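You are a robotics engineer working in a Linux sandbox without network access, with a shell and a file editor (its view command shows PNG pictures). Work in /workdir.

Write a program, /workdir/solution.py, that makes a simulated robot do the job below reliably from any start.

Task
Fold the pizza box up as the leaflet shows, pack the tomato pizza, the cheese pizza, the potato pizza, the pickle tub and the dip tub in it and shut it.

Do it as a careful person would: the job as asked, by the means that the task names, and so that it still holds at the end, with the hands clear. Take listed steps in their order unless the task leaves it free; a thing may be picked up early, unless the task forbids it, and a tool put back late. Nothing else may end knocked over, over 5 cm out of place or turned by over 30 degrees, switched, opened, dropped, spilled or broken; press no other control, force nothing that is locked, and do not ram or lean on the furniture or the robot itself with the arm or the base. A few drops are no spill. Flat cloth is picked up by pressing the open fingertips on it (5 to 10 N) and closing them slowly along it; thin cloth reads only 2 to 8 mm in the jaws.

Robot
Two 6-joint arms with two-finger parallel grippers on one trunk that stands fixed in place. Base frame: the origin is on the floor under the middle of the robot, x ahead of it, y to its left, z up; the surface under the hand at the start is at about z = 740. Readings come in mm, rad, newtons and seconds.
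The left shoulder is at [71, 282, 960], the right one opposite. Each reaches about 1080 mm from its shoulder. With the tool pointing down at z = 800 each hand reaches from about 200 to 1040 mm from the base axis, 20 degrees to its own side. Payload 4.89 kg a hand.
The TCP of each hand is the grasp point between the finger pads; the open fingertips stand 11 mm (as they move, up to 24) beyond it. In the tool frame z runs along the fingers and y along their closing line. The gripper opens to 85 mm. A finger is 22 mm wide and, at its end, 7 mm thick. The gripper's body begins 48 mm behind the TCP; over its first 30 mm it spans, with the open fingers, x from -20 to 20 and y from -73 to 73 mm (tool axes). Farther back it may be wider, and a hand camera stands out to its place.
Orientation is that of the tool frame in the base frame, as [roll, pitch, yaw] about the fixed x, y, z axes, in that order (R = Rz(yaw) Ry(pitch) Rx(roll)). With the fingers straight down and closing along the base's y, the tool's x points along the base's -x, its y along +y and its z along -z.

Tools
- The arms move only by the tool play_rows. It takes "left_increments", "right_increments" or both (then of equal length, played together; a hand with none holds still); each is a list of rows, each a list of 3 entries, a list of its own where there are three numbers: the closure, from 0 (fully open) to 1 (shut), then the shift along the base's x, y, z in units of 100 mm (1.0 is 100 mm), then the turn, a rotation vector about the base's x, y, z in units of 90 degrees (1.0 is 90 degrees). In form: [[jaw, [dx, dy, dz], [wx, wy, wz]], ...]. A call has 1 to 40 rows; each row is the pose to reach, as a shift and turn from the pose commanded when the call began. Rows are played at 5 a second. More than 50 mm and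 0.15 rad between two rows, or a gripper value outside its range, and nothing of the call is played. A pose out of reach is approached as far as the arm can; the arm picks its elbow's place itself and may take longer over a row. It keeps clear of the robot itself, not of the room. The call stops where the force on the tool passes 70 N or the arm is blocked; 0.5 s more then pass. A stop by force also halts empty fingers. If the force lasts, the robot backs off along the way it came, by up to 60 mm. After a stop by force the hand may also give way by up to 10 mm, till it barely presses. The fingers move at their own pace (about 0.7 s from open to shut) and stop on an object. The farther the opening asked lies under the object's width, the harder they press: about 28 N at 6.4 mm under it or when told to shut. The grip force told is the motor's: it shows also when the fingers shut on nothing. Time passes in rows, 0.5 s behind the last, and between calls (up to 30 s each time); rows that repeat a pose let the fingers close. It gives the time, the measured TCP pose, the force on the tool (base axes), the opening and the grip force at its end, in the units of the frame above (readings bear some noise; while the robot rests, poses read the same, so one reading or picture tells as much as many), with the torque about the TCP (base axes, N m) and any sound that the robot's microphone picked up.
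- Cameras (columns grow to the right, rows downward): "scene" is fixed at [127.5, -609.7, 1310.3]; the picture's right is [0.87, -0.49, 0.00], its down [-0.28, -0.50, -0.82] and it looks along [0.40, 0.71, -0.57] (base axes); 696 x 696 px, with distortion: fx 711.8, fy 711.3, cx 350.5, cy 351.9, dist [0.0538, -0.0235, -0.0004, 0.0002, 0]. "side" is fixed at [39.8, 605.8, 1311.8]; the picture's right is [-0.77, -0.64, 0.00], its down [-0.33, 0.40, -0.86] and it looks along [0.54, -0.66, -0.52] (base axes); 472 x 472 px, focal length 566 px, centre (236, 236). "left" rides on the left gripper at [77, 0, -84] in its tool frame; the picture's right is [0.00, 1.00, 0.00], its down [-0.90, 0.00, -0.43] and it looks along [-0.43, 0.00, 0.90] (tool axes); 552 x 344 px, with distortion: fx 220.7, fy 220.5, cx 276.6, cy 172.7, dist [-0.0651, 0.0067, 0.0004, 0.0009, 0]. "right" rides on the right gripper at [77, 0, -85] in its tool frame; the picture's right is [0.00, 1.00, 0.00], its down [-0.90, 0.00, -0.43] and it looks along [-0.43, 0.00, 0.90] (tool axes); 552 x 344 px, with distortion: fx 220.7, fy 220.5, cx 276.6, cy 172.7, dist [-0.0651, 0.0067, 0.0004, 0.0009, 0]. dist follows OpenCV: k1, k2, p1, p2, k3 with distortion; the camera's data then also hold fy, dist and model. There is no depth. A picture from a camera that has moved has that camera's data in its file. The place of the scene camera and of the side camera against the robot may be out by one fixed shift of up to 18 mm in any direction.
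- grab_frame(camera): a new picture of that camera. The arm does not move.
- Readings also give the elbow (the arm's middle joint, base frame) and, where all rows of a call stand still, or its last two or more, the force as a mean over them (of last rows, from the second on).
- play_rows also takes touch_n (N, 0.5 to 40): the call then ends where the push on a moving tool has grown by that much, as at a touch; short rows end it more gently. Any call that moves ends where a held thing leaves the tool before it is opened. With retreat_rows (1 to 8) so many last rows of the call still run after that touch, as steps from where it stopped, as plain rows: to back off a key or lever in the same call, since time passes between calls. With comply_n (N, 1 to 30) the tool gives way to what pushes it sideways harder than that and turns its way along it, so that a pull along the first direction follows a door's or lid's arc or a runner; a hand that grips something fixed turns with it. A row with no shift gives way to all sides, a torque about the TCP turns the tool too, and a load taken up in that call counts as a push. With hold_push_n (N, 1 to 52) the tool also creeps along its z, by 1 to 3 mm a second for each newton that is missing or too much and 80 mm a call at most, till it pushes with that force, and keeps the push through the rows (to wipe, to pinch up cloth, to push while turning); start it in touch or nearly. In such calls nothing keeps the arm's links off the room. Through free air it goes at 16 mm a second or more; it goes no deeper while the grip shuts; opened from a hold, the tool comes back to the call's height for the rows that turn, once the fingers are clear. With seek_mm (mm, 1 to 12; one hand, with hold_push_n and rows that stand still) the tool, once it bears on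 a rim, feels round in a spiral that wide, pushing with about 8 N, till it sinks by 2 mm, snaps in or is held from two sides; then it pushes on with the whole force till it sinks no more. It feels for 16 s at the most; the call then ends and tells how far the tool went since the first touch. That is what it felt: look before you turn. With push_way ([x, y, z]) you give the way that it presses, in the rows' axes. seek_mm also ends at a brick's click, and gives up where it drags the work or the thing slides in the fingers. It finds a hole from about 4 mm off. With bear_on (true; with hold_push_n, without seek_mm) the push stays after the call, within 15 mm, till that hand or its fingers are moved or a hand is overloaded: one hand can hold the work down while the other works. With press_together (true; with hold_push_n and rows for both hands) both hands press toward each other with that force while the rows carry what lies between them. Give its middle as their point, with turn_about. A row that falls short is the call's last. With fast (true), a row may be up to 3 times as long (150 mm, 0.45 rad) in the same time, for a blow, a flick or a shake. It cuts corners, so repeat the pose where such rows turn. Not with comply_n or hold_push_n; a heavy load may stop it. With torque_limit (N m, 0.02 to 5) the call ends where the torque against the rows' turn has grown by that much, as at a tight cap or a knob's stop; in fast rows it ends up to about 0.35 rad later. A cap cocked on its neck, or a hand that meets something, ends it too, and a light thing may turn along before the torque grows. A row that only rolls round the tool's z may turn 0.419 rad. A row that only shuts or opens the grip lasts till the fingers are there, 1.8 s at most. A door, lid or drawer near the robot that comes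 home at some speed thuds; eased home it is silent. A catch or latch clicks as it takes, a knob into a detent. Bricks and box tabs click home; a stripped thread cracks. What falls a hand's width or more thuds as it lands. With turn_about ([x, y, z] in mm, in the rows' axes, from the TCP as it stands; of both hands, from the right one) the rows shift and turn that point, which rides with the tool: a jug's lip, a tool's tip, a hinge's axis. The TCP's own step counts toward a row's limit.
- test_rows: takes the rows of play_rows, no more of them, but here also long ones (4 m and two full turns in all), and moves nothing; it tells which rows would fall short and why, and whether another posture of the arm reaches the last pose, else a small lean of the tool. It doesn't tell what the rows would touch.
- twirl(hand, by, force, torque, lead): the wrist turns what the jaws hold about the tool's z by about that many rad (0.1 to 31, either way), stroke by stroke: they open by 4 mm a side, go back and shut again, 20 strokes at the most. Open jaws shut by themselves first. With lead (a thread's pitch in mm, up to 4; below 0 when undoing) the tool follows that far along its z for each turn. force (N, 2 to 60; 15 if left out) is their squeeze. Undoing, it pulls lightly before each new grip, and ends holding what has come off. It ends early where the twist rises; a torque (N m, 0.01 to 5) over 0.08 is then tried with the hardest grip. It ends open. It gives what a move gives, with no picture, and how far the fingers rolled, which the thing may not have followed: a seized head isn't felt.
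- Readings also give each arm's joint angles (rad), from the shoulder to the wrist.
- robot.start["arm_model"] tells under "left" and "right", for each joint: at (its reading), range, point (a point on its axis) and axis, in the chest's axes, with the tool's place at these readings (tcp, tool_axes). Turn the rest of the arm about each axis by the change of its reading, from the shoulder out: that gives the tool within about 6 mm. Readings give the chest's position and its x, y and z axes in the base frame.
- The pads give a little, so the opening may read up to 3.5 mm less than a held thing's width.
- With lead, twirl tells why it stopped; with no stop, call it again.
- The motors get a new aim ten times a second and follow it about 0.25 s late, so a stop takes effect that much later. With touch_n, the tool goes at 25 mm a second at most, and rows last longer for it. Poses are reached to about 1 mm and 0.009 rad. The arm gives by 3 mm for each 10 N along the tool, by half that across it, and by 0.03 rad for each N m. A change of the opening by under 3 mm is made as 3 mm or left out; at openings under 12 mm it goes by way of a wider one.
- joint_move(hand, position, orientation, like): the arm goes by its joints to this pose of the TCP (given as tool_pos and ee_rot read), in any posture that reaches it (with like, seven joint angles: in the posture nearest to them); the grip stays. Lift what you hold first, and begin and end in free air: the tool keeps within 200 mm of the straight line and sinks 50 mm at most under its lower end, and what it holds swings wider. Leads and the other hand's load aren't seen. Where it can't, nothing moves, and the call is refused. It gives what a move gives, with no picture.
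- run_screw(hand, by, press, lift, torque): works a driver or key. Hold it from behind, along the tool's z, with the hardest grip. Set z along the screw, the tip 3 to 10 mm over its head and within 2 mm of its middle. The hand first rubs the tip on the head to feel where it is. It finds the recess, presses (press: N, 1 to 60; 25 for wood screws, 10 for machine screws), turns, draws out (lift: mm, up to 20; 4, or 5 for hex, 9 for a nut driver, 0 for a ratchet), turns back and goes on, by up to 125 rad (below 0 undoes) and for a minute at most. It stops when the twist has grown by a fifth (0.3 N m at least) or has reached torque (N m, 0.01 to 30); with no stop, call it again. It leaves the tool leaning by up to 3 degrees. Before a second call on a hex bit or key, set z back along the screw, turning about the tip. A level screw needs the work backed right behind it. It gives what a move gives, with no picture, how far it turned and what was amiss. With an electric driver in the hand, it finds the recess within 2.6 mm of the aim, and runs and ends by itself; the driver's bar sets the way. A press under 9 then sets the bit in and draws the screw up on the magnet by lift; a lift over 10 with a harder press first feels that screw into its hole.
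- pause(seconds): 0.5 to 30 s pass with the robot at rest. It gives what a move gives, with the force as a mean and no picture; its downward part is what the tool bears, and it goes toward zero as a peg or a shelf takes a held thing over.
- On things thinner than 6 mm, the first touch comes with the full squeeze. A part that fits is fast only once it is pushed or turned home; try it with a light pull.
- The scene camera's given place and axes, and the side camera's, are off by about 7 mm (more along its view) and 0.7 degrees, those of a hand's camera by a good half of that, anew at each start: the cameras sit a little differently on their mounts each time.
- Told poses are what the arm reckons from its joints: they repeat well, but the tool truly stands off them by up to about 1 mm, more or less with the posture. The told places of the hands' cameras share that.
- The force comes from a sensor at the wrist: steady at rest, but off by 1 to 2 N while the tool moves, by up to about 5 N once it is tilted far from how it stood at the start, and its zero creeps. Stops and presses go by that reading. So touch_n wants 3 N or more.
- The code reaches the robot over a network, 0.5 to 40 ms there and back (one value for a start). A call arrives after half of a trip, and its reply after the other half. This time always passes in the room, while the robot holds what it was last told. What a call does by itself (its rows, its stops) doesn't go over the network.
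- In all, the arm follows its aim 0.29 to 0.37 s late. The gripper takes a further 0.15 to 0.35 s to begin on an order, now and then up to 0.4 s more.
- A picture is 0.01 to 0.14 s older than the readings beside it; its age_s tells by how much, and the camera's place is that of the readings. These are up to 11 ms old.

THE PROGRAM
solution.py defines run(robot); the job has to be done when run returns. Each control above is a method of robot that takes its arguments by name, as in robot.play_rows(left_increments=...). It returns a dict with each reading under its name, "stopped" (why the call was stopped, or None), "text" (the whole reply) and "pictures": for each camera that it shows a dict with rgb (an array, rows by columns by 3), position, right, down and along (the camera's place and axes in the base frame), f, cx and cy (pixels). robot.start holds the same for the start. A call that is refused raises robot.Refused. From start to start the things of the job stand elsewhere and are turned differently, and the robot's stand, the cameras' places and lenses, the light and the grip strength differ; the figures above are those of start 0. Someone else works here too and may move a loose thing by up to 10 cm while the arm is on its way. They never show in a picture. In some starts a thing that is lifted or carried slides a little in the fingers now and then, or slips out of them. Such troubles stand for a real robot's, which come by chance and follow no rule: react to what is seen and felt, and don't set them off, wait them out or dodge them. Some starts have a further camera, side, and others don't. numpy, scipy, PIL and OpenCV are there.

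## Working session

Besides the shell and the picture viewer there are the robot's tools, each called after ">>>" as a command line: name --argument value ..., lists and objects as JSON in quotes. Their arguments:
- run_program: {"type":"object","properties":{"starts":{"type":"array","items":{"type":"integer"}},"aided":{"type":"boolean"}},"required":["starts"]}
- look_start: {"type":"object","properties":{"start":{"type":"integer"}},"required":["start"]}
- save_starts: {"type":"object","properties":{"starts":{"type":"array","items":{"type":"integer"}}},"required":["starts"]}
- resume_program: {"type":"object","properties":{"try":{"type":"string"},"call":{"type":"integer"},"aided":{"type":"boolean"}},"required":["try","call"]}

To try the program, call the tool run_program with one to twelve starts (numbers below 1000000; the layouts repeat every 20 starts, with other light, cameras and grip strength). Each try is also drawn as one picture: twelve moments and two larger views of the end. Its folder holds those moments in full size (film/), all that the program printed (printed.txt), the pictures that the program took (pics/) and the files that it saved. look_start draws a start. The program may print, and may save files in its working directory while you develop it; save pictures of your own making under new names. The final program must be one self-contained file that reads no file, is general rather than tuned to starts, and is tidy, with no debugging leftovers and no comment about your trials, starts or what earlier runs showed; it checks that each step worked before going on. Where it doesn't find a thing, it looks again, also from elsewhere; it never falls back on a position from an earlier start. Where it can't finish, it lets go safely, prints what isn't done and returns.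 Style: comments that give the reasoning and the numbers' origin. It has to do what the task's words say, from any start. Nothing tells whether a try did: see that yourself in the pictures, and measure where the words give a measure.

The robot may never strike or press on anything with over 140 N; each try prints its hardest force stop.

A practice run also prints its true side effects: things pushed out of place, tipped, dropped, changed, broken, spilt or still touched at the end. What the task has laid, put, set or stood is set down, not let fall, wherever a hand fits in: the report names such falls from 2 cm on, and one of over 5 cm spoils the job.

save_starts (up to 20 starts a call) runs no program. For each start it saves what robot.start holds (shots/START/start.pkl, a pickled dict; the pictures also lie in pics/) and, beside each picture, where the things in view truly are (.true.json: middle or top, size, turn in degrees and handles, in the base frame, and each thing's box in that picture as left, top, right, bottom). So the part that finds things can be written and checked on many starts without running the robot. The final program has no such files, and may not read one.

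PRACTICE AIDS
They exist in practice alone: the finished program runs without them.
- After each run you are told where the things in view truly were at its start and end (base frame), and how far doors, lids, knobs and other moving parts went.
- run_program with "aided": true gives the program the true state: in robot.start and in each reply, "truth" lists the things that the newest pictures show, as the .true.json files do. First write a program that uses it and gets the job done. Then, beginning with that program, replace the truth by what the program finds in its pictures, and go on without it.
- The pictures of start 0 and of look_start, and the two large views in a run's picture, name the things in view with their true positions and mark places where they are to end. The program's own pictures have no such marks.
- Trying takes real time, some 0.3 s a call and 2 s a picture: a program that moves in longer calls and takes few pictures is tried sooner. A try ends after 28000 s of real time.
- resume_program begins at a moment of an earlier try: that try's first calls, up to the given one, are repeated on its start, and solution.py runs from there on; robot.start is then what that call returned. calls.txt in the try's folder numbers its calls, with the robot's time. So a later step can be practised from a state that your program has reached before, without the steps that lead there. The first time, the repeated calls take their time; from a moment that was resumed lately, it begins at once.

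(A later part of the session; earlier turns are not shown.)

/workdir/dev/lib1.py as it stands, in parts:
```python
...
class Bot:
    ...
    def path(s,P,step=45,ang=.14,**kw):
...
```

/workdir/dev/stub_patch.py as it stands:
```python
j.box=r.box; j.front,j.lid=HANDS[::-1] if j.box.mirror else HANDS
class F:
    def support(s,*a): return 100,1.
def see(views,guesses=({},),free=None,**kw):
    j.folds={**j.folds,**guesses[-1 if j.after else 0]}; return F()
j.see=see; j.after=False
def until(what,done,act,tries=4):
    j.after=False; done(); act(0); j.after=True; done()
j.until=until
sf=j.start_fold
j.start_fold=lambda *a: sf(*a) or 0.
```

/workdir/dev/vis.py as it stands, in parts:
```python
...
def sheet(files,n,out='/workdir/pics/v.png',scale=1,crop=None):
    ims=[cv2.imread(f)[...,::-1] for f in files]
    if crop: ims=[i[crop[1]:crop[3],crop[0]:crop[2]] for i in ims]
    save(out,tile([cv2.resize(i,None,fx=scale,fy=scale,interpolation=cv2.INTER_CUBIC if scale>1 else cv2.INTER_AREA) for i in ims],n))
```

```bash
cd /workdir && cat src/f_tray.py src/z_debug.py dev/r_tray.py
```

```text
# ------------------------------------------------------------------ leaflet steps 2 to 5: the tray

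FINGER = 11.0  # half a finger's width; this narrow side is stiff, the finger's back gives way
FINGER_BACK = 13.0  # half the thickness of the shut fingers, 6 mm from their tips
WALL = SIDE_EDGE - SIDE_HINGE
INNER_WALL = INNER_HINGE - FRONT_EDGE
SIDES = [("side", s) for s in (NEAR, FAR)]
EARS = [("ear", s, t) for s in (NEAR, FAR) for t in (-1, 1)]
CHAIN = ("front", "top", "inner")


def rest_angle(bent):
    """A crease yields from 10 degrees on, and keeps a good half of the rest."""
    return 0.56 * (bent - 10)


def chain_edge(front, knee):
    """The inner wall's free edge.  Of the two creases at the knee, the first bends most."""
    top = min(0.85 * knee, 88)
    edge = np.array([0, FRONT_HINGE, CARD / 2])
    for length, slope in ((FRONT_HINGE - TOP_HINGE, front), (TOP_HINGE - INNER_HINGE, front + top),
                          (INNER_WALL, front + knee)):
        edge = edge + length * np.array([0, -cosd(slope), sind(slope)])
    return edge


class Tray(Hands):
    def ramp(self, edge, out, slope, lean, depth, camera=X, half=FINGER):
        """The pose of shut fingers that push a panel from below or behind.

        The panel points `out` and rises by `slope`; the fingers lean outward by `lean`.  While
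        the panel is flatter than the fingers its edge rests on them, `depth` above their tips;
        after that their tips bear on the panel, `depth` below its edge.
        """
        up, inward = out * sind(lean) + Z * cosd(lean), Z * sind(lean) - out * cosd(lean)
        panel, underside = out * cosd(slope) + Z * sind(slope), out * sind(slope) - Z * cosd(slope)
        tips = edge + underside * CARD / 2 - depth * (up if slope + lean < 90 else panel)
        return self.box.pose(tips - half * inward, -up, camera)

    def look_tray(self, hand, guesses=({},), free=None):
        t = self.end(hand)
        bent = {name: 8 for name in SIDES + EARS if self.folds.get(name) and self.folds[name] < 75}
        bent.update({name: 6 for name in SIDES if self.folds.get(name)})
        return self.look(hand, [(-25, 20 + t * 170, 230), (20, 20 + t * 230, 280)], guesses,
                         {**bent, **(free or {})})

    def start_fold(self, hand, hinge, out, length, push, camera=X):
        """Raise a panel that lies flat on the table; no finger fits under it.

        The finger's side presses on the cut edge and carries it up by friction along its arc.
        The crease needs 6 N at the edge and card grips with 0.48, hence about 20 N of push; the
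        wall would buckle at 26 N.  Returns how far out the edge was felt, against the model.
        """
        arms = self.arms

        def pose(r, z):
            return self.box.pose(hinge + out * (r + FINGER) + Z * z, camera=camera)

        def where():
            tip = self.tip(hand) - hinge
            return tip @ out - FINGER, tip[2]

        self.brace(10 * out)
        # Come down over the card, so that the finger cannot land on food that lies close by.
        arms.go(hand, self.raised(hand, 100), pose(length - 14, 100), pose(length - 14, 30))
        arms.go(hand, pose(length - 14, 8), pose(length + 6, 7), pose(length + 6, 4), step=15)
        arms.go(hand, pose(length + 6, -5), step=1.5, touch_n=4)
        table = where()[1]
        arms.go(hand, pose(length + 6, table + 0.8), pose(length + 4, table + 0.8))
        zero = self.force(hand)
        if arms.go(hand, pose(length - 8, table + 0.8), step=1.2, touch_n=4) != "touch":
            raise Trouble("the card's edge was not felt")
        edge = where()[0]
        # The arm gives 0.4 mm a newton, and rises a little when it pulls toward the robot.
        r, z = edge - 0.4 * push, table - 0.3 - 0.08 * push * (self.box.axes @ out)[0]
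        arms.go(hand, pose(edge + 1, table), pose(r, z), SAME)
        for _ in range(2):
            load, gap = self.force(hand) - zero, where()[1] - table
            # All 3 mm of the edge must be covered, yet the table's friction must not eat the push.
            dz = -gap - 0.4 if gap > 0.25 and load[2] < 1.5 else 0.0
            if load[2] > 3 and table > -3:
                dz = (load[2] - 2) / 3
            dr = 0.3 * (load @ out - push) if abs(load @ out - push) > 0.14 * push else 0.0
            if not dz and not dr:
                break
            r, z = r + np.clip(dr, -2, 2), z + dz
            arms.go(hand, pose(r, z), SAME)
        radius = r - edge + length
        arms.go(hand, *[pose(edge - length + radius * cosd(a), table + radius * sind(a))
                        for a in np.linspace(0, 58, 6)[1:]])
        caught = (self.force(hand) - zero) @ out > 3
        arms.go(hand, pose(length + 4, 45), step=15)
        self.brace(2 * out)
        return edge - length if caught else None

    def fold_side(self, hand, s):
        """Bend a side wall to about 150 degrees and hold it there: it then rests upright."""
        name, t, out = ("side", s), self.end(hand), s * X
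        ears = [("ear", s, end) for end in (-1, 1)]

        def done():
            self.hold(other(hand))
            # Pressed onto the flat end walls by the overbend, the ears are left splayed outward.
            guesses = [{name: a, **{ear: splay for ear in ears}}
                       for a, splay in ((0, 0), (25, 0), (55, 0), (78, -10), (91, -35))]
            self.look_tray(hand, guesses, {name: 10, **{ear: 15 for ear in ears}})
            return self.folds[name] > 86

        def arc(a, shift=0.0):
            # Work in line with the holder while the finger is low, then pass beside its gripper.
            y = t * np.interp(a, [34, 58], [-12, 52])
            edge = np.array([s * (SIDE_HINGE + shift + WALL * cosd(a)), y, CARD / 2 + WALL * sind(a)])
            return self.ramp(edge, out, a, np.interp(a, [25, 75], [25, 0]), 10)

        def act(attempt):
            start, felt = self.folds[name], 0.0
            if start < 17:
                start = rest_angle(58)
                felt = self.start_fold(hand, np.array([s * SIDE_HINGE, -t * 12, 0]), out, WALL,
                                       20 + min(attempt, 2))
                if felt is None:
                    return
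            else:
                self.arms.go(hand, (arc(start, 10)[0] + 70 * Z, arc(start)[1], 0.0))
            # The arm gives under the load, so 164 degrees are asked to get 148.
            angles = np.linspace(start, 164, int((164 - start) / 8) + 2)
            self.arms.go(hand, (arc(start, felt + 10)[0] + 25 * Z, arc(start)[1]), arc(start, felt + 10),
                         *[arc(a, felt) for a in angles], step=20)
            self.arms.pause(7)
            self.arms.go(hand, *[arc(a, felt) for a in range(146, 75, -14)],
                         self.box.pose((s * 125, t * 70, 90)), step=30)

        self.until("fold a side wall", done, act, tries=5)

    def fold_ear(self, hand, s):
        """Sweep an ear round to 170 degrees, low down, where the side wall is stiffest."""
        t = self.end(hand)
        name = ("ear", s, t)

        def done():
            self.hold(other(hand), y=self.hold_place(other(hand)), tilt=27, push=self.hold_force(hand))
            self.look_tray(hand, [{name: a} for a in (-45, -20, 15, 45, 89)], {name: 10})
            return self.folds[name] > 70

        def behind(a, z=13):
            ear, outer = np.array([-s * sind(a), t * cosd(a), 0]), np.array([s * cosd(a), t * sind(a), 0])
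            clear = CARD / 2 + FINGER * abs(outer[0]) + FINGER_BACK * abs(outer[1])
            return self.box.pose(np.array([s * SIDE_HINGE, t * EAR_HINGE, z]) + 38 * ear + clear * outer)

        def act(_):
            start = self.folds[name] - 22
            self.arms.go(hand, behind(start, 85))
            self.arms.go(hand, behind(start, 20), *[behind(a) for a in np.linspace(start + 12, 170, 15)],
                         *[SAME] * 5, behind(140), behind(110), behind(110, 40), behind(110, 90), step=25)

        self.until("fold an ear", done, act, tries=3)

    def hold_place(self, hand):
        """The lid hand holds far enough back to leave room for rolling the front wall over."""
        return 30 if hand == self.lid else 15

    def hold_force(self, worker):
        return 50 if worker == self.front else 45

    def fold_front(self):
        """Raise the front wall, roll the inner wall over the ears and press its tabs home."""
        hand, arms = self.front, self.arms
        locked = dict(zip(CHAIN, (90, 90, 90)))

        def done():
            self.hold(self.lid, y=self.hold_place(self.lid), tilt=27, push=self.hold_force(hand))
            guesses = [dict(zip(CHAIN, angles)) for angles in (
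                (0, 0, 0), (0, 22, 4), (20, 22, 4), (45, 25, 5), (50, 55, 15), (50, 50, 45))]
            self.look_tray(hand, guesses + [locked], {"front": 8, "top": 8})
            if self.folds["front"] > 80:
                self.folds.update(locked)
            return self.folds["front"] > 80

        def rise(front, knee, depth, shift=0.0):
            lean = np.interp(front + knee, [25, 70], [20, 0])
            return self.ramp(chain_edge(front, knee) - shift * Y, -Y, front + knee, lean, depth, -Y)

        def roll(knee):
            # Aiming short of upright drags the front wall back, so that it does not push the ears in.
            front = np.interp(knee, [20, 60, 100, 135], [91, 82, 82, 90])
            if front + knee < 180:
                return rise(front, knee, 4.2)
            depth = np.interp(knee, [110, 160], [26.2, 15.2])  # now the finger's outer edge bears
            return self.ramp(chain_edge(front, knee), -Y, front + knee, 0, depth, -Y, -FINGER)

        def tuck(angle, radius, lean=10):
            # The tabs scrape over the base; they only slide if the wall is pushed low down.
            bears = (np.array([0, -84.7, 50.4]) + radius * np.array([0, cosd(angle), -sind(angle)])
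                     + CARD / 2 * np.array([0, sind(angle), cosd(angle)]))
            return self.box.pose(bears + FINGER * np.array([0, cosd(lean), -sind(lean)]),
                                 np.array([0, -sind(lean), -cosd(lean)]), -Y)

        def act(attempt):
            front, knee = self.folds["front"], self.folds["top"] + self.folds["inner"]
            if 2 * front + knee < 17:
                front, knee = 0, rest_angle(58)
                if self.start_fold(hand, (INNER_HINGE + 3) * Y, -Y, INNER_WALL + 3,
                                   19 + min(attempt, 3), -Y) is None:
                    return
            else:
                arms.go(hand, (rise(front, knee, 11, 12)[0] + 70 * Z, rise(front, knee, 11)[1], 0.0))
            first = max(knee + 12, 40)
            entry = rise(front, knee, 11, 12)
            arms.go(hand, (entry[0] + 25 * Z, entry[1]), entry, *[
                rise(front + u * (86 - front), knee + min(1, 3 * u) * (first - knee), 11 - 6 * u ** 2)
                for u in np.linspace(0, 1, 14)], step=20)
            arms.go(hand, *[roll(k) for k in np.arange(first + 8, 124, 8)], roll(128), step=8)
            self.brace(12 * Y)
            arms.go(hand, tuck(45, 32, 3), tuck(53, 39, 7), *[tuck(*step) for step in (
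                (60, 43), (66, 43), (72, 42), (78, 41), (84, 39.5), (90, 38.5), (95, 38), (101, 38))],
                SAME, SAME, step=8)
            arms.go(hand, tuck(70, 34), self.box.pose((0, -62, 75), camera=-Y), step=20)
            self.brace(np.zeros(3))
            self.seat_tabs()

        self.until("lock the front wall", done, act, tries=6)

    def seat_tabs(self):
        """25 N on the wall's top clicks both tabs into their slots."""
        hand, arms = self.front, self.arms
        arms.go(hand, self.box.pose((0, -80, 75), camera=-Y), self.box.pose((0, -80, 58), camera=-Y))
        arms.go(hand, *[SAME] * 8, hold_push_n=25, push_way=[0, 0, -1])
        arms.go(hand, (arms.aim[hand][0] + 35 * Z,))
        arms.sync(hand)

    def fold_sides(self):
        # The far wall is near the edge of the arms' reach, so the nearer arm folds the walls.
        spot = self.box.world((-SIDE_EDGE, 0, 0))
        self.worker = "left" if spot[1] > 0 else "right"
        if self.holder != other(self.worker):
            self.withdraw(self.worker)
        for s in (FAR, NEAR):
            self.fold_side(self.worker, s)

    def fold_ears(self):
        for hand in (self.worker, other(self.worker)):
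            for s in (NEAR, FAR):
                self.fold_ear(hand, s)

# ---- development harness (never part of the final program)
import json,pickle,time,base64,traceback
np.set_printoptions(precision=1,suppress=True,linewidth=200)
class Spy:
    def __init__(s,r,n): s.r=r; s.n=n; s.Refused=r.Refused; s.start=r.start; s.T={}; s.t=r.start['t']; s.log=open('log.txt','w',buffering=1)
    def __getattr__(s,k):
        f=getattr(s.r,k)
        def g(**kw):
            out=f(**kw); s.n+=1; s.t=out.get('t',s.t)
            if k=='grab_frame': s.T={t['name'].replace('pizza box ',''):t for t in out.get('truth',[])}
            return out
        return g
def short(n): return n if isinstance(n,str) else n[0][0]+{1:'N',-1:'F'}[n[1]]+({1:'b',-1:'f'}[n[2]] if len(n)>2 else '')
def truename(n,mirror):
    if isinstance(n,str): return {'front':'front wall','top':'wall top','inner':'inner wall','back':'back wall','lid':'lid','flap':'lid flap'}.get(n)
    lr='right' if (n[1]>0)!=mirror else 'left'
    return lr+' '+('side' if n[0]=='side' else 'lid wing' if n[0]=='wing' else ('back' if n[2]>0 else 'front')+' ear')
def draw(fit):
    out=[]
    for rim,m in zip(fit.rims,fit.misses):
        im=rim.view.rgb.astype(np.uint8).copy()
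        for p,f,h,e in zip(rim.pixels,rim.found,rim.hidden,m):
            cv2.circle(im,tuple(int(v) for v in np.round(p)),1,(0,255,0) if f and abs(e)<1.5 else (0,0,255) if h else (255,0,0),-1)
        out.append(im)
    return np.hstack(out)[...,::-1]
def harness(robot,cls,steps,state=None):
    spy=Spy(robot,0); j=cls(spy); L=lambda *a: print(spy.n,'%.0f'%spy.t,*a,file=spy.log)
    if state:
        d=pickle.loads(base64.b64decode(state)); spy.n=d.pop('n'); j.arms.aim=d.pop('aim'); j.arms.clicks=d.pop('clicks'); pl=d.pop('box'); j.__dict__.update(d); j.box=Box(*pl[0],mirror=pl[1])
    mv=j.arms.move
    def move(paths,**kw):
        import sys
        fr=sys._getframe(1); names=[]
        while fr and len(names)<2:
            if fr.f_code.co_name not in ('go','bear','act','done','<lambda>'): names.append(fr.f_code.co_name)
            elif fr.f_code.co_name in ('act','done') and not names: names.append(fr.f_code.co_qualname.split('.')[1])
            fr=fr.f_back
        res='!'
        try: res=mv(paths,**kw); return res
        finally:
            r=j.arms.reply; ex=[l[:200] for l in r['text'].split('\n') if l.startswith(('heard','stopped in','left hand','right hand')) and 'as much' not in l]
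            L(' ',names[0],*['%s %s F%s w%.1f/%.1f'%(h[0],j.tip(h),j.force(h),r[h+'_width'],r[h+'_grip_force']) for h in paths if j.box],'hold %s'%(j.force(j.holder)-j.hold_zero) if j.holder and j.holder not in paths else '',res or '',*ex)
    j.arms.move=move
    def wrap_see(see):
        def f(views,*a,**kw):
            try: fit=see(views,*a,**kw)
            except Trouble: L('SEE failed'); raise
            T=spy.T; tb=T.get('pizza box'); s=''
            if tb: s='err %s'%np.r_[fit.box.place[:2]-tb['centre'][:2],wrap(fit.box.place[2]-tb['yaw'])]
            ang=[]
            for n in PANELS:
                if n=='base' or n[0]=='tab': continue
                t=T.get(truename(n,fit.box.mirror),{}).get('now'); e=fit.folds.get(n,0)
                if abs(e)>1 or t is not None and abs(t)>1: ang.append('%s=%.0f/%s'%(short(n),e,'?' if t is None else '%.0f'%t))
            L('SEE',fit.box.place,s,'n=%d %.2f'%fit.support(),' '.join(ang)); cv2.imwrite('see_%03d.png'%spy.n,draw(fit)); return fit
        return f
    j.see=wrap_see(j.see); j.L=L; j.spy=spy
    try:
        for name in steps:
            if j.box:
                d={k:v for k,v in j.__dict__.items() if k not in ('robot','arms','see','L','spy')}; d.update(n=spy.n,aim=j.arms.aim,clicks=j.arms.clicks,box=(j.box.place,j.box.mirror))
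                open('state_%s.txt'%name,'w').write(str(spy.n)+'\n'+base64.b64encode(pickle.dumps(d)).decode())
            L('STEP',name); getattr(j,name)()
        d={k:v for k,v in j.__dict__.items() if k not in ('robot','arms','see','L','spy')}; d.update(n=spy.n,aim=j.arms.aim,clicks=j.arms.clicks,box=(j.box.place,j.box.mirror))
        open('state_end.txt','w').write(str(spy.n)+'\n'+base64.b64encode(pickle.dumps(d)).decode())
        print('ALL DONE',spy.n,'calls')
    except Trouble as e: print('FAILED in',name,e); L('FAILED',e)
    return j
def run(robot): harness(robot,Tray,['survey','fold_sides','fold_ears','fold_front'])
```

```bash
cd /workdir && cat dev/steps3.py dev/steps4.py dev/lib1.py && sed -n 1,200p dev/stub.py && cat dev/vis.py
```

```text
def jaw(p,w): return (p[0],p[1],1-w/85)
def lidax(lam): return np.array([0,cosd(lam),sind(lam)]),np.array([0,-sind(lam),cosd(lam)])
BH=np.array([0,91.7,1.5])
def seat(s):
    b,bx,h=s.b,s.bx,s.A
    P=lambda z: bx.pose((0,-80,z),cam=(0,-1,0))
    b.go(h,P(60)); b.go(h,*[(None,)]*8,hold_push_n=25,push_way=[0,0,-1]); s.rep('seat',h,'right'); s.release(h)
def clamp(s,also):
    b,bx,h=s.b,s.bx,s.A
    P=lambda z,w: jaw(bx.pose((0,-88.2,z)),w)
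    b.path({h:[P(90,45),P(20,45)],**also}); b.go(h,P(20,0),(None,),(None,)); print(b.last[h+'_width'])
def lidup(s):
    b,bx,h=s.b,s.bx,s.B
    def P(a,back=0):
        lean=np.interp(a,[19,60],[35,15]); u,n=lidax(90-lean)
        if a+lean<90: tip=BH+262.3*lidax(a)[0]-30*u-15.5*n
        else: tip=BH+232*lidax(a)[0]-6*u-14.5*n
        return bx.pose(tip+back*Y,-u)
    def tilt(t):
        Rx=rot(X,t); E=np.array([0,-93.1,0]); return bx.pose(E+Rx@(np.array([0,-88.2,20])-E)+Z*t/8,Rx@-Z)
    clamp(s,{h:[bx.pose((0,260,150)),P(19,45)]})
    b.go(s.A,*[tilt(t) for t in (3,6,9,12)]); s.rep('tilted',s.A,'scene')
    b.go(h,P(17),step=15)
    b.path({s.A:[tilt(t) for t in (9,6,3,0)],h:[P(a) for a in (17,18,19,20)]}); s.rep('flat',h,'scene')
    b.go(h,*[P(a) for a in range(28,101,8)],*[(None,)]*10); s.rep('lid100',h,'scene',s.A)
    b.go(h,*[P(a) for a in range(92,35,-8)]); s.rep('lidrest',h,'scene',s.A)
    b.go(h,P(36,40),(P(36,40)[0]+Z*110,))
def wing(s,sx,low=37,lam=58,top=114):
    b,bx,h=s.b,s.bx,s.B; e,n=lidax(lam)
    def P(t,w,up=0,l=lam):
        d=sx*cosd(t)*X+sind(t)*n; dl=sx*cosd(t)*X+sind(t)*lidax(l)[1]
        return jaw(bx.pose(BH+sx*82*X+30*dl+188*lidax(l)[0]+up*lidax(l)[0],-e,sx*d),w)
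    b.go(h,P(0,80,100,low),P(0,80,0,low),step=35); s.rep('at wing',h,h)
    b.go(h,P(0,70,0,(low+lam)/2),P(0,50),P(0,0),(None,),(None,)); print(b.last[h+'_width'])
    if b.last[h+'_width']<.3: raise Stop('no wing')
    b.go(h,*[P(t,0) for t in range(8,top+1,8)],P(top,0),*[(None,)]*20); s.rep('wing',h,h,s.A)
    rest=.6*(top-10)
    b.go(h,*[P(t,0) for t in np.linspace(top,rest,8)[1:]]); b.go(h,P(rest,25),(None,),P(rest,25,0,low+5),P(rest,25,70,low+5)); s.rep('wing rest',h,h,s.A)
def flap(s,low=37,lam=30,top=112):
    b,bx,h=s.b,s.bx,s.B
    def P(l,t,w,up=0,lead=0):
        d=lidax(l+t)[0]
        return jaw(bx.pose(BH+221.3*lidax(l)[0]+(19+up)*d,-lidax(l+t+lead)[0]),w)
    b.go(h,P(low,0,80,55,15),P(low,0,80,0,15),step=35); s.rep('at flap',h,h)
    b.go(h,P(low,0,0,0,15),(None,),(None,)); print(b.last[h+'_width'])
    if b.last[h+'_width']<.3: raise Stop('no flap')
    b.go(h,*[P(low+(lam-low)*u,top*u,0) for u in np.linspace(.2,1,12)],*[(None,)]*8); s.rep('flap',h,h,s.A)
    rest=.56*(top-10)
    b.go(h,*[P(lam+(low-lam)*u,top+(rest-top)*u,0) for u in np.linspace(0,1,7)[1:]])
    b.go(h,P(low,rest,40),(None,),(None,),P(low,rest,40,60)); s.rep('flap rest',h,h,s.A,'scene')
def pliers(s,sx,low=31,lam=55,hold=1.5,a=22):
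    b,bx,h=s.b,s.bx,s.B
    def P(f,w,x1=-a,l=lam,tl=lam,deep=192):
        """f: closing line's angle from the lid's plane; x1: where the rear finger's edge bears"""
        e,n=lidax(l); et,nt=lidax(tl); c=sx*cosd(f)*X+sind(f)*nt; d=sx*sind(f)*X-cosd(f)*nt
        return jaw(bx.pose(BH+sx*(82+x1)*X+deep*e-1.5*n+c*w/2+11*d,-et,sx*d,w),w)
    def A(wg,r=33,lead=0):
        E=lambda wg: np.array([r*cosd(wg)+1.5*sind(wg)+a,r*sind(wg)-1.5*cosd(wg)+1.5])
        v=E(wg); give=np.interp(wg,[68,95,110,140],[0,3,3,2])
        p=P(np.degrees(np.arctan2(v[1],v[0])),np.hypot(*v),-a-give); return jaw(p,np.hypot(*E(wg+lead)))
    b.go(h,P(35,66,0,low+5,45,265),P(35,66,0,low-3,45,250),P(35,66,-5,low-3,45),step=35)
    b.go(h,P(35,64,-a,low,45),P(36,60,-a,(low+lam)/2,50),P(38,54),step=20); s.rep('up',h,h)
    for K in ((62,70,78,86,93),(100,108,116),(124,132,140)):
        b.go(h,*[A(w,lead=5) for w in K]); s.rep('arc %d'%K[-1],h,h,s.A)
    b.go(h,P(90,18,-a-8),jaw(P(90,6,-a-8),0),(None,),(None,)); print(b.last[h+'_width']); s.r.pause(seconds=hold); s.rep('shut',h,s.A)
    b.go(h,P(90,40,-25),P(75,55),P(55,60),P(45,66),P(45,70,-15,low,45),P(45,70,-5,low,45,290),step=25); s.rep('rest',h,h,s.A)
SLOT={'tomato pizza':(0,48,0),'cheese pizza':(-43,3,90),'potato pizza':(43,3,90),'pickle tub':(-34,-51,0),'dip tub':(33,-51,0)}
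def park(s,h):
    sg=1 if h=='left' else -1; p=s.b.p[h]
    return [(np.array([p[0],p[1],max(p[2],1000)]),),(np.array([520,sg*380,1020.]),axes(-Z,-X),0)]
def pack(s,name,c):
    b,bx=s.b,s.bx; d=58 if 'pizza' in name else 44; x,y,f=SLOT[name]
    h='left' if c[1]>bx.c[1]-60 else 'right'; o='right' if h=='left' else 'left'
    cam=(1,0,0) if f else (0,-1,0); grip=9 if d>50 else 12
    R=axes(-Z,-X); G=lambda z,w=85: (np.array([c[0],c[1],740+z+reach(d)]),R,1-w/85)
    b.path({h:[(b.p[h]*[1,1,0]+Z*max(1000,b.p[h][2]),),G(240),G(120)],o:park(s,o)}); s.rep('over',h,h)
    b.go(h,G(grip),step=30); b.go(h,G(grip,d-5)); print(name,b.last[h+'_width'],b.last[h+'_grip_force']); F0=b.F(h)
    P=lambda z,w=d-5: jaw(bx.pose((x,y,z),cam=cam,w=d),w)
    b.go(h,G(220,d-5),P(220),P(70)); s.rep('above',h,h); print(b.F(h)-F0)
    b.go(h,P(grip+10),step=25); b.go(h,P(grip+2.5),step=3); s.rep('down',h)
    b.go(h,P(grip+2.5,d+6),(None,),(None,),P(90,d+6),step=25); s.rep('left it',h,h)
def swinglid(s,top=62):
    b,bx,A,h=s.b,s.bx,s.A,s.B
    def P(lam,back=0):
        lean=np.interp(lam,[36,70,125,150],[35,20,20,30]); u,n=lidax(90-lean)
        be=min(lam,90); H=BH+49*lidax(be)[0]; e,m=lidax(lam)
        edge=H+172.8*e-1.5*m-30*u if lam+lean<90 else H+np.interp(lam,[70,90],[143,112])*e-1.5*m
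        return bx.pose(edge-11*n+back*Y,-u,(0,1,0))
    C=lambda z,w: jaw(bx.pose((0,-88.2,z)),w)
    b.go(h,(b.p[h]*[1,1,0]+Z*1020,),bx.pose((0,340,260)))
    b.path({A:[C(130,30),C(80,30)],h:[(P(33,30)[0]+Z*90,P(33)[1]),(P(33,30)[0]+Z*40,P(33)[1])]})
    b.path({A:[C(30,30),C(30,0),(None,),(None,)],h:[P(33,25)]},step=20); print(b.last[A+'_width'])
    b.go(h,*[P(a) for a in range(33,91,8)],P(90),*[P(a) for a in (96,102,108,114,120)],step=30); s.rep('120',h,A)
    b.go(A,C(30,30)); b.go(A,C(62,30),jaw(bx.pose((0,-170,75)),0),bx.pose((0,-200,150),cam=(0,-1,0)),step=30)
    b.go(h,*[P(a) for a in np.linspace(120,90+top,7)[1:]]); s.rep('top',h,A,h)
def tuck(s,t0=28,f0=55,r=19):
    b,bx,A,B=s.b,s.bx,s.A,s.B
    def P(th,f,lean,off=0):
        d,m=lidax(180-th+f); u,n=lidax(90+lean)
        return bx.pose(BH+49*Z+172.8*lidax(180-th)[0]+r*d-(1.5+off)*m+11*n,-u,(0,-1,0))
    b.go(A,P(t0,f0,15,30),P(t0,f0,15,8),P(t0-1,f0+8,15),step=20); s.rep('on flap',A,A,B)
    S=lambda y,z: bx.pose((0,y+11,z),cam=(0,1,0))
    b.go(B,(b.p[B]+Z*15+bx.B@Y*20,),S(120,90),S(120,25),step=30); s.rep('behind',B,A,B)
    b.go(B,S(93.2,25),step=6); s.rep('stop',B,A)
    b.go(A,*[P(th,f,l) for th,f,l in ((25.5,72,14),(24,81,12),(22,90,10),(20,98,8),(18,104,7),(17,108,6))],step=8); s.rep('flap in',A,A,B); print(s.F(B))
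    b.go(A,*[P(th,92+th,6) for th in (14,11,8.5)],step=5); s.rep('flap down',A,A,B); print(s.F(B))
    p=b.p[A]; b.go(A,(p-bx.B@Y*10,),(p-bx.B@Y*25+Z*5,),step=5); s.rep('let go',A,A,B)
    T=lambda z: bx.pose((0,-62,z),cam=(0,-1,0))
    b.go(A,(p-bx.B@Y*25+Z*45,),T(100),T(80),step=25); b.go(A,T(50),*[(None,)]*15,step=6); s.rep('pressed',A,A,B)
    b.go(A,T(130)); s.rep('A off',A,A,B)
    b.go(B,S(110,25),S(120,130),step=15); s.r.pause(seconds=10); s.rep('B off',B,A,B,'side')
import numpy as np, cv2, json, time
from scipy.spatial.transform import Rotation as Rot
np.set_printoptions(precision=1,suppress=True,linewidth=200)
X,Y,Z=np.eye(3)
H=('left','right')
def unit(v): v=np.array(v,float); return v/np.linalg.norm(v)
def rot(axis,deg): return Rot.from_rotvec(unit(axis)*np.radians(deg)).as_matrix()
def sind(a): return np.sin(np.radians(a))
def cosd(a): return np.cos(np.radians(a))
def axes(along,cam):
    z=unit(along); x=unit(np.array(cam,float)-z*np.dot(cam,z)); return np.c_[x,np.cross(z,x),z]
def reach(w): return float(np.interp(w,[0,20,42.5,65,85],[23.9,23.9,22.3,17.8,10.7]))
class Stop(Exception): pass
class Bot:
    def __init__(s,robot):
        s.r=robot; s.last=robot.start; s.p={}; s.R={}; s.j={}
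        for h in H:
            s.sync(h); w=robot.start[h+'_width']; s.j[h]=0. if w>84 else 1. if w<2 else 1-w/85
    def sync(s,h):
        s.p[h]=np.array(s.last[h+'_tool_pos'],float); s.R[h]=Rot.from_euler('xyz',s.last[h+'_ee_rot']).as_matrix()
    def path(s,P,step=45,ang=.14,**kw):
        n=max(len(v) for v in P.values()); rows={h:[] for h in P}; cur={h:(s.p[h],s.R[h],s.j[h]) for h in P}
        for i in range(n):
            nx={}
            for h,v in P.items():
                w=v[min(i,len(v)-1)]; w=tuple(w)+(None,)*(3-len(w))
                nx[h]=tuple(c if a is None else a for a,c in zip(w,cur[h]))
            d={h:(np.array(nx[h][0])-cur[h][0],Rot.from_matrix(nx[h][1]@cur[h][1].T).as_rotvec()) for h in P}
            m=max(1,int(np.ceil(max(max(np.linalg.norm(a)/step,np.linalg.norm(b)/ang) for a,b in d.values()))))
            for k in range(1,m+1):
                for h in P: rows[h].append((cur[h][0]+d[h][0]*k/m,Rot.from_rotvec(d[h][1]*k/m).as_matrix()@cur[h][1],cur[h][2]+(nx[h][2]-cur[h][2])*k/m))
            cur=nx
        N=len(next(iter(rows.values())))
        for a in range(0,N,40):
            arg={h+'_increments':[[float(np.clip(j,0,1)),list((p-s.p[h])/100),list(Rot.from_matrix(R@s.R[h].T).as_rotvec()/(np.pi/2))] for p,R,j in rows[h][a:a+40]] for h in P}
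            s.last=s.r.play_rows(**arg,**kw)
            for h in P: s.p[h],s.R[h],s.j[h]=rows[h][a:a+40][-1]
            ex=[l for l in s.last['text'].split('\n') if not l.startswith(('t:','left_','right_','chest','left joints','right joints','stopped in','stops so far'))]
            if ex:
                print('TXT',ex)
                if any('out of reach' in l for l in ex): raise Stop(ex)
            if s.last['stopped']:
                for h in P: s.sync(h)
                'as much' in s.last['stopped'] or print('STOP',s.last['stopped'])
                if 'as much' not in s.last['stopped'] and 'held thing' not in s.last['stopped']: raise Stop(s.last['stopped'])
                break
        if 'hold_push_n' in kw:
            for h in P: s.sync(h)
        for h in P:
            e=np.array(s.last[h+'_tool_pos'])-s.p[h]
            if np.linalg.norm(e)>8: print('SHORT',h,e)
        return s.last
    def go(s,h,*w,**kw): return s.path({h:list(w)},**kw)
    def F(s,h): return np.array(s.last[h+'_ft_force'])
    def pos(s,h): return np.array(s.last[h+'_tool_pos'])
def truth(robot,cams=('scene',)):
    T={}
    for c in cams:
        for t in robot.grab_frame(camera=c)['truth']: T[t['name'].replace('pizza box ','')]=t
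    return T
def angles(T): return " ".join("".join(w[0] for w in n.split()[:-1])+n.split()[-1][:4]+"=%.0f"%t["now"] for n,t in sorted(T.items()) if "now" in t and abs(t["now"])>0.9 and not (QUIET and abs(t["now"]-90)<3 and any(q in n for q in ('side','ear','front','inner','top'))))+" box "+str(T.get("pizza box",{}).get("centre"))+str(T.get("pizza box",{}).get("yaw"))
QUIET=True
class Box:
    """x toward the robot, y toward the lid, z up from the table."""
    def __init__(s,c,yaw):
        s.c=np.array([c[0],c[1],740.]); s.B=rot(Z,yaw)
        s.front,s.lid='left','right'
        if s.B[1,1]>0: s.B[:,0]*=-1; s.front,s.lid='right','left'
    def W(s,*p): return s.c+s.B@np.array(p,float).ravel()
    def L(s,p): return s.B.T@(np.array(p)-s.c)
    def pose(s,p,along=(0,0,-1),cam=(1,0,0),w=0,off=(0,0,0)):
        """p: fingertip middle + off (box axes)"""
        R=axes(s.B@np.array(along,float),s.B@np.array(cam,float))
        return (s.W(np.array(p,float)-np.array(off,float))-R[:,2]*reach(w),R,1-w/85)
"""dry run: python dev/stub.py CLASS step,step starts..."""
import sys,json,glob,pickle
exec(''.join(open(f).read() for f in sorted(glob.glob('/workdir/src/[a-y]_*.py'))))
np.set_printoptions(precision=2,suppress=True,linewidth=200)
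def truth(s):
    T={}
    for k in (s,s+20,s+40,s+60):
        for f in glob.glob(f'/workdir/shots/{k}/pics/*.true.json'):
            for t in json.load(open(f))['things']: T.setdefault(t['name'],t)
    return T
class Arm:
    def __init__(s,m):
        k=[0,1,3,4,5,6]; s.q0=np.array(m['at'])[k]; s.q=s.q0.copy(); s.rng=np.array(m['range'])[k]; s.P=np.array(m['point'])[k]+[0,0,960]; s.A=unit(np.array(m['axis'])[k]); s.tcp=np.array(m['tcp'])+[0,0,960]; s.R=np.array(m['tool_axes']).T
    def fk(s,q):
        R=np.eye(3); t=np.zeros(3); P=[];A=[]
        Qs=Rotation.from_rotvec(s.A*(q-s.q0)[:,None]).as_matrix()
        for p,a,Q in zip(s.P,s.A,Qs):
            P.append(R@p+t); A.append(R@a); t=R@(p-Q@p)+t; R=R@Q
        return R@s.tcp+t,R@s.R,np.array(P),np.array(A)
    def ik(s,p,R):
        q=s.q.copy()
        for i in range(25):
            c,C,P,A=s.fk(q); e=np.r_[p-c,300*Rotation.from_matrix(R@C.T).as_rotvec()]
            if np.linalg.norm(e)<.5: break
            J=np.c_[np.cross(A,c-P),300*A].T; d=np.linalg.solve(J.T@J+20*np.eye(6),J.T@e); q=np.clip(q+d*min(1,.3/np.abs(d).max()),*s.rng.T)
        s.q=q; s.J=P; s.c=c; s.C=C; return np.linalg.norm(e)
def segdist(a,b,c,d):
    u=np.linspace(0,1,7)[:,None]; return np.linalg.norm((a+u*(b-a))[:,None]-(c+u*(d-c))[None],axis=2).min()
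class Stub:
    class Refused(Exception): pass
    def __init__(s,n):
        s.start=pickle.load(open(f'/workdir/shots/{n}/start.pkl','rb')); s.r=dict(s.start); s.arm={h:Arm(s.start['arm_model'][h]) for h in HANDS}; s.T=truth(n); s.t=0; s.bad={}; s.step=''; s.worst={}
        b=s.T['pizza box']; s.box=Box(*b['centre'][:2],b['yaw'])
        for h in HANDS: s.arm[h].ik(s.arm[h].tcp,s.arm[h].R)
    def note(s,k,v):
        f=sys._getframe(2)
        while f and f.f_code.co_name in ('go','move','play_rows','bear'): f=f.f_back
        s.worst[k]=min(s.worst.get(k,(1e9,)),(round(float(v),2),f.f_code.co_qualname.replace('.<locals>','').split('.',1)[-1]+':%d'%f.f_lineno))
    def play_rows(s,**kw):
        r=s.r=dict(s.r,stopped=None,text=''); base={h:(np.array(r[h+'_tool_pos']),Rotation.from_euler('xyz',r[h+'_ee_rot'])) for h in HANDS}
        n=max(len(kw.get(h+'_increments',[])) for h in HANDS); assert 1<=n<=40; s.t+=.2*n+.6; last={h:(np.zeros(3),Rotation.identity()) for h in HANDS}
        for i in range(n):
            for h in HANDS:
                if h+'_increments' not in kw: continue
                j,d,w=kw[h+'_increments'][i]; d=100*np.array(d); W=Rotation.from_rotvec(np.array(w)*np.pi/2)
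                assert np.linalg.norm(d-last[h][0])<=50 and (W*last[h][1].inv()).magnitude()<=.15 and 0<=j<=1; last[h]=d,W
                p=base[h][0]+d; R=W*base[h][1]; a=s.arm[h]; e=a.ik(p,R.as_matrix())
                s.note('err',-e); s.note('limit',np.min(np.minimum(a.q-a.rng[:,0],a.rng[:,1]-a.q))); s.note('wristx',min(a.J[4][0],a.J[5][0])); s.note('wrist5',abs(np.sin(a.q[4]))); s.note('axis',np.hypot(*(a.J[4]-a.J[0])[:2])); s.note('wristz',min(a.J[3][2],a.J[4][2])-740)
                r[h+'_tool_pos']=list(p); r[h+'_ee_rot']=list(R.as_euler('xyz')); r[h+'_width']=max(85*(1-j),s.gap if j>.99 else 0)
                if 'hold_push_n' in kw: r[h+'_ft_force']=[0,0,kw['hold_push_n']]
                else: r[h+'_ft_force']=[0,0,0]
            a,b=s.arm.values(); S=lambda a:[(a.J[3],a.J[4]),(a.J[4],a.J[5]),(a.J[5],a.c-110*a.C[:,2])]
            s.note('arms',min(segdist(*u,*v) for u in S(a) for v in S(b)))
        if 'touch_n' in kw and s.touch: r['stopped']='as much'
        return r
    gap=0; touch=True
    def pause(s,seconds): s.t+=seconds; return s.r
    def grab_frame(s,camera): return {'pictures':{camera:s.start['pictures'][camera]}}
if __name__=='__main__':
    for n in map(int,sys.argv[3:]):
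        r=Stub(n); j=globals()[sys.argv[1]](r)
        exec(open('/workdir/dev/stub_patch.py').read())
        for st in sys.argv[2].split(','): getattr(j,st)()
        print(n,'t=%.0f'%r.t,' '.join('%s %s@%s'%(k,*v) for k,v in r.worst.items() if v[0]<{'err':-1,'limit':.25,'wristx':230,'wrist5':.35,'axis':230,'arms':150,'wristz':150}[k]))
import numpy as np, cv2, pickle, json, glob
def project(pic,P):
    P=np.asarray(P,float)-np.asarray(pic['position'])
    z=P@np.asarray(pic['along']); x=P@np.asarray(pic['right'])/z; y=P@np.asarray(pic['down'])/z
    if 'dist' in pic:
        k1,k2,p1,p2,k3=pic['dist']; r=x*x+y*y; g=1+r*(k1+r*(k2+r*k3))
        x,y=x*g+2*p1*x*y+p2*(r+2*x*x),y*g+p1*(r+2*y*y)+2*p2*x*y
    u=np.stack([pic['cx']+pic['f']*x,pic['cy']+pic.get('fy',pic['f'])*y],-1)
    u[z<=1]=-1e4
    return u
def ortho(pic,x0=230,x1=930,y0=-500,y1=550,res=2.5,z=742):
    xs=np.arange(x1,x0,-res); ys=np.arange(y1,y0,-res)
    G=np.stack(np.broadcast_arrays(xs[:,None],ys[None,:],float(z)),-1)
    u=project(pic,G).astype(np.float32)
    return cv2.remap(pic['rgb'],u[...,0],u[...,1],cv2.INTER_LINEAR)
def load(f):
    p=json.load(open(f[:-4]+'.json')); p['rgb']=cv2.imread(f)[...,::-1].copy(); return p
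def start(s): return pickle.load(open(f'/workdir/shots/{s}/start.pkl','rb'))
def save(f,im): cv2.imwrite(f,np.ascontiguousarray(im[...,::-1]))
def tile(ims,n):
    h=max(i.shape[0] for i in ims); w=max(i.shape[1] for i in ims)
    W=np.zeros((h*((len(ims)+n-1)//n),w*n,3),np.uint8)
    for k,i in enumerate(ims): W[k//n*h:k//n*h+i.shape[0],k%n*w:k%n*w+i.shape[1]]=i
    return W
def sheet(files,n,out='/workdir/pics/v.png',scale=1,crop=None):
    ims=[cv2.imread(f)[...,::-1] for f in files]
    if crop: ims=[i[crop[1]:crop[3],crop[0]:crop[2]] for i in ims]
    save(out,tile([cv2.resize(i,None,fx=scale,fy=scale,interpolation=cv2.INTER_CUBIC if scale>1 else cv2.INTER_AREA) for i in ims],n))
```

>>> run_program --starts '[6]' --aided true

```text
start 6: the program ran to its end; ended at 135 s after 64 calls; force stops 0; side effects: pz box is still touched; picture: runs/047_start6/film.png
truly, at the start (base frame, mm): pizza box middle [509.0, 21.0, 741.0], turned -170.0 degrees; tomato pizza middle [765.0, 108.0, 750.0], turned 124.0 degrees; pizza box inside top [510.0, 20.0, 743.0], turned -170.0 degrees; cheese pizza middle [728.0, -128.0, 750.0], turned 83.0 degrees; potato pizza middle [749.0, -263.0, 750.0], turned 123.0 degrees; pickle tub middle [718.0, -27.0, 750.0], turned 129.0 degrees; dip tub middle [611.0, -397.0, 750.0], turned 17.0 degrees; pizza box lid flap middle [566.0, -308.0, 741.0], turned to 0.0 degrees (shut 90.0, open 0.0); pizza box front wall middle [490.0, 136.0, 741.0], turned to -0.0 degrees (shut 90.0, open 0.0); pizza box left front ear middle [599.0, 156.0, 741.0], turned to -0.0 degrees (shut 90.0, open 0.0); small croquette middle [520.0, -515.0, 759.0], turned -90.0 degrees; pizza box wall top middle [485.0, 164.0, 741.0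], turned to -0.0 degrees (shut 90.0, open 0.0); pizza box inner wall middle [480.0, 191.0, 741.0], turned to 0.0 degrees (shut 90.0, open 0.0); pizza box left side middle [619.0, 40.0, 741.0], turned to 0.0 degrees (shut 90.0, open 0.0); pizza box lid middle [548.0, -203.0, 741.0], turned to 0.0 degrees (shut 90.0, open 0.0); chicken bite middle [442.0, -510.0, 758.0], turned -90.0 degrees
truly, at the end (base frame, mm): pizza box middle [510.0, 21.0, 741.0], turned -170.0 degrees; tomato pizza middle [765.0, 108.0, 750.0], turned 124.0 degrees; pizza box inside top [510.0, 20.0, 743.0], turned -170.0 degrees; cheese pizza middle [728.0, -128.0, 750.0], turned 83.0 degrees; potato pizza middle [749.0, -263.0, 750.0], turned 123.0 degrees; pickle tub middle [718.0, -27.0, 750.0], turned 129.0 degrees; dip tub middle [611.0, -397.0, 750.0], turned 17.0 degrees; pizza box back wall middle [529.0, -93.0, 742.0], turned to 0.4 degrees (shut 90.0, open 0.0); pizza box left side middle [594.0, 35.0, 766.0], turned to 92.9 degrees (shut 90.0, open 0.0); pizza box right side middle [423.0, 7.0, 766.0], turned to 86.6 degrees (shut 90.0, open 0.0); pizza box left back ear middle [629.0, -70.0, 767.0], turned to -38.4 degrees (shut 90.0, open 0.0); pizza box right back ear middle [424.0, -104.0, 765.0], turned to -39.7 degrees (shut 90.0, open 0.0); pizza box right front ear middle [437.0, 97.0, 768.0], turned to 93.8 degrees (shut 90.0, open 0.0); pizza box front wall middle [490.0, 136.0, 741.0], turned to -0.0 degrees (shut 90.0, open 0.0); pizza box left front ear middle [593.0, 148.0, 767.0], turned to -38.4 degrees (shut 90.0, open 0.0); pizza box wall top middle [486.0, 163.0, 742.0], turned to 0.4 degrees (shut 90.0, open 0.0)
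truly, parts that move: pizza box lid flap turns from 90 (shut) to 0 (open) degrees: 0 at the start, 0 to 0 on the way, 0 at the end; pizza box front wall turns from 90 (shut) to 0 (open) degrees: -0 at the start, -0 to -0 on the way, -0 at the end; pizza box left front ear turns from 90 (shut) to 0 (open) degrees: -0 at the start, -70.4 to -0 on the way, -38.4 at the end; pizza box wall top turns from 90 (shut) to 0 (open) degrees: -0 at the start, -0 to 0.4 on the way, 0.4 at the end; pizza box inner wall turns from 90 (shut) to 0 (open) degrees: 0 at the start, 0 to 0 on the way, -0 at the end; pizza box left side turns from 90 (shut) to 0 (open) degrees: 0 at the start, 0 to 158.3 on the way, 92.9 at the end; pizza box lid turns from 90 (shut) to 0 (open) degrees: 0 at the start, 0 to 0 on the way, 0 at the end; pizza box right lid wing turns from 90 (shut) to 0 (open) degrees: 0 at the start, 0 to 0 on the way, 0 at the end
FAILED in fold_ears could not fold an ear
```

```bash
cd /workdir && cat runs/047_start6/log.txt; cat runs/047_start6/printed.txt; ls runs/047_start6
```

```text
0 0 STEP survey
1 2   find_blank  
4 11   survey l [  0.6 -79.3 220.2] F[-0.8  0.2  0.7] w85.0/0.0 r [  0.1 270.2 220.2] F[ 0.2 -0.1  0.5] w85.0/0.0  
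7 14   survey l [ 30.1 -70.1 140.1] F[-0.9  0.5  0.3] w85.0/0.2 r [ 30.4 260.2 139.5] F[-0.7 -0.1  0.3] w85.0/0.0  
10 18   survey l [   0.2 -124.9  200.2] F[ 0.3  0.7 -0.4] w85.0/0.0 r [  0.8 315.1 200.2] F[ 0.1  0.1 -0.2] w85.0/0.1  
12 18 STEP fold_sides
13 22   withdraw l [   0.1 -209.6  200.1] F[-0.1  0.4  0.4] w0.0/20.5  
14 25   hold r [ 0.2 20.   8.3] F[-0.4 -0.4 -0.5] w0.0/17.6  
15 27   hold r [ 0.1 20.1  2.9] F[10.2  1.5 46. ] w0.0/18.1  
16 30   look l [ -24.8 -149.5  230.4] F[ 0.2 -0.1  0.5] w85.0/0.1 hold [10.4  1.5 46.8] 
17 30 SEE [508.7  22.2 190. ] err [-0.3  0.2 -0. ] n=142 0.99 eFf=-2/-0
18 33   start_fold l [-133.6   11.9   29.9] F[-0.5  0.9  0.5] w0.0/19.6 hold [10.2  1.7 46.7] 
19 35   start_fold l [-153.3   11.9    3.9] F[-0.1 -0.5  1. ] w0.0/20.3 hold [10.   1.8 46.8] 
20 36   start_fold l [-153.7   11.5    0. ] F[0.  0.8 1.5] w0.0/19.9 hold [ 9.7  1.5 46.4] touch
21 37   start_fold l [-150.6   12.2    0.7] F[-0.4  0.4  0. ] w0.0/19.5 hold [ 9.8  1.8 46.4] 
22 39   start_fold l [-146.9   12.1    1. ] F[-2.3  0.3  0.6] w0.0/14.8 hold [ 9.6  1.4 46.8] touch
23 40   start_fold l [-147.    11.3    0.3] F[-20.8   0.9   0.4] w0.0/15.3 hold [10.2  1.5 47. ] 
24 42   start_fold l [-147.    11.3    0.3] F[-20.3   0.7   2.2] w0.0/15.0 hold [10.5  1.8 47.2] 
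25 43   start_fold l [-125.5   11.3   41.4] F[-12.7  -0.9  11.1] w0.0/15.4 hold [ 9.6  1.7 46.3] 
26 44   start_fold l [-150.7   11.4   44.1] F[-0.1  0.4  0.6] w0.0/19.8 hold [ 9.3  1.4 46. ] 
27 46   brace r [-0.3 20.6  2.9] F[ 1.6 -1.8 43.9] w0.0/18.1  
28 52   fold_side l [-65.1 -52.6  23.5] F[-10.8  -2.4  21.9] w0.0/15.0 hold [ 1.4 -1.4 43.9] 
30 62   fold_side l [-124.7  -70.4   89. ] F[ 0.3  0.6 -0.7] w0.0/20.4 hold [ 1.9 -0.8 43.9] 
31 63   look l [ -24.6 -150.4  228.9] F[-0.2  0.5  0. ] w85.0/0.1 hold [ 1.2 -0.  43.7] 
32 63 SEE [508.9  22.2 189.9] err [-1.1  0.2 -0.1] n=152 0.99 sF=90/93 eFf=-40/-38 eFb=-27/-38
33 65   look l [ -25.4 -150.1  230.1] F[-0.9  0.6  0.1] w85.0/0.0 hold [ 2.1 -1.4 44.4] 
34 65 SEE [508.9  22.2 190. ] err [-1.1  0.2 -0. ] n=153 0.99 sN=-2/0 eNf=7/-0 eNb=2/0 sF=90/93 eFf=-40/-38 eFb=-28/-38
35 68   brace r [-0.1 20.7  2.9] F[-10.3  -1.4  43.7] w0.0/18.4  
36 71   start_fold l [133.3  12.2  30.3] F[0.3 0.5 0.7] w0.0/20.0 hold [-9.2 -1.2 44.1] 
37 72   start_fold l [152.7  12.4   4.3] F[-0.3 -0.   0.2] w0.0/20.3 hold [-9.7 -0.6 44. ] 
38 74   start_fold l [153.   11.4   0. ] F[-0.1  0.2  0. ] w0.0/20.5 hold [-9.4 -0.7 44.3] touch
39 75   start_fold l [150.8  12.4   0.7] F[-0.3  0.2  0.5] w0.0/20.3 hold [-9.2 -0.7 44.5] 
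40 77   start_fold l [146.4  12.5   0.8] F[ 0.4  0.6 -0.4] w0.0/20.3 hold [-9.  -0.4 44.1] touch
41 78   start_fold l [146.1  12.2   0. ] F[20.7  1.3  0.8] w0.0/14.8 hold [-9.8 -1.1 43.3] 
42 80   start_fold l [123.1  12.5  40.3] F[14.8 -1.6 14.7] w0.0/15.0 hold [-10.3  -0.8  45.3] 
43 81   start_fold l [150.7  12.   45. ] F[ 0.1 -0.1  0.5] w0.0/20.1 hold [-9.6 -0.7 46.7] 
44 82   brace r [-0.1 20.7  2.9] F[-0.6  2.4 45.3] w0.0/18.0  
45 83   brace r [-0.1 20.7  2.9] F[-3.2  0.6 45.3] w0.0/18.2  
46 90   fold_side l [ 63.2 -51.4  22.1] F[14.8 -2.2 23.1] w0.0/14.8 hold [-5.7 -2.9 44.4] 
48 99   fold_side l [125.  -69.7  89.5] F[-0.6  0.1  0.4] w0.0/20.0 hold [-3.4  2.1 45. ] 
49 101   look l [ -25.1 -149.7  229.7] F[-0.5  0.6 -0.1] w85.0/0.0 hold [-2.7  0.7 45.9] 
50 101 SEE [509.   22.1 189.9] err [-1.   1.1 -0.1] n=200 0.93 sN=90/93 eNf=-41/-40 eNb=-38/-40 sF=90/93 eFf=-40/-38 eFb=-29/-38
50 101 STEP fold_ears
51 104   look l [ -24.9 -150.1  230.2] F[-0.4  0.3  0.4] w85.0/0.0 hold [-3.2  0.5 45.5] 
52 104 SEE [508.9  21.8 189.9] err [-1.1  0.8 -0.1] n=201 0.94 sN=90/93 eNf=-41/-40 eNb=-38/-40 sF=90/93 eFf=-40/-38 eFb=-29/-38
53 106   fold_ear l [128.2 -89.4  84.7] F[-0.7 -0.6  0.9] w0.0/19.8 hold [-3.6  0.8 45.1] 
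54 113   fold_ear l [ 44.1 -91.8  90.4] F[ 0.1 -0.   0. ] w0.0/20.2 hold [-3.1  1.8 45.3] 
55 114   look l [ -24.9 -150.   229.9] F[-0.2  0.4  0.7] w85.0/0.0 hold [-2.8  1.6 45.5] 
56 114 SEE [509.3  22.2 189.8] err [-0.7  1.2 -0.2] n=198 0.94 sN=85/87 eNf=43/87 eNb=-38/-40 sF=90/93 eFf=-41/-38 eFb=-29/-38
57 117   fold_ear l [  88.2 -129.7   84.9] F[-0.2  1.   0.7] w0.0/19.7 hold [-3.1  1.1 45.2] 
58 123   fold_ear l [ 44.7 -91.6  90. ] F[0.1 0.9 0.1] w0.0/20.1 hold [-3.2  1.4 45.4] 
59 125   look l [ -25.6 -150.4  230.3] F[-0.1  1.  -0.1] w85.0/0.0 hold [-2.3  2.  45.7] 
60 125 SEE [508.9  22.3 189.7] err [-1.1  1.3 -0.3] n=199 0.94 sN=84/87 eNf=44/91 eNb=-38/-40 sF=90/93 eFf=-41/-38 eFb=-29/-38
61 127   fold_ear l [  88.  -129.2   84.8] F[-0.5 -0.3 -0.4] w0.0/17.8 hold [-2.9  1.4 45.3] 
62 134   fold_ear l [ 45.7 -91.3  89.9] F[-0.7  0.7 -0.1] w0.0/17.4 hold [-2.9  1.4 45.2] 
63 136   look l [ -24.4 -149.5  230.1] F[-0.8  0.1  0.2] w85.0/0.2 hold [-2.3  1.6 46. ] 
64 136 SEE [509.   22.1 189.8] err [-1.   1.1 -0.2] n=201 0.94 sN=84/87 eNf=43/94 eNb=-38/-40 sF=90/93 eFf=-41/-38 eFb=-29/-38
64 136 FAILED could not fold an ear
FAILED in fold_ears could not fold an ear
calls.txt
film
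film.png
log.txt
pics
printed.txt
see_017.png
see_032.png
see_034.png
see_050.png
see_052.png
see_056.png
see_060.png
see_064.png
solution.py
state_fold_ears.txt
state_fold_sides.txt
```

```bash
cd /workdir && python -c "
import sys; sys.path.insert(0,'dev')
from vis import *
sheet(['runs/047_start6/see_052.png','runs/047_start6/see_056.png'],1,scale=2)"
```

```text
(no output)
```

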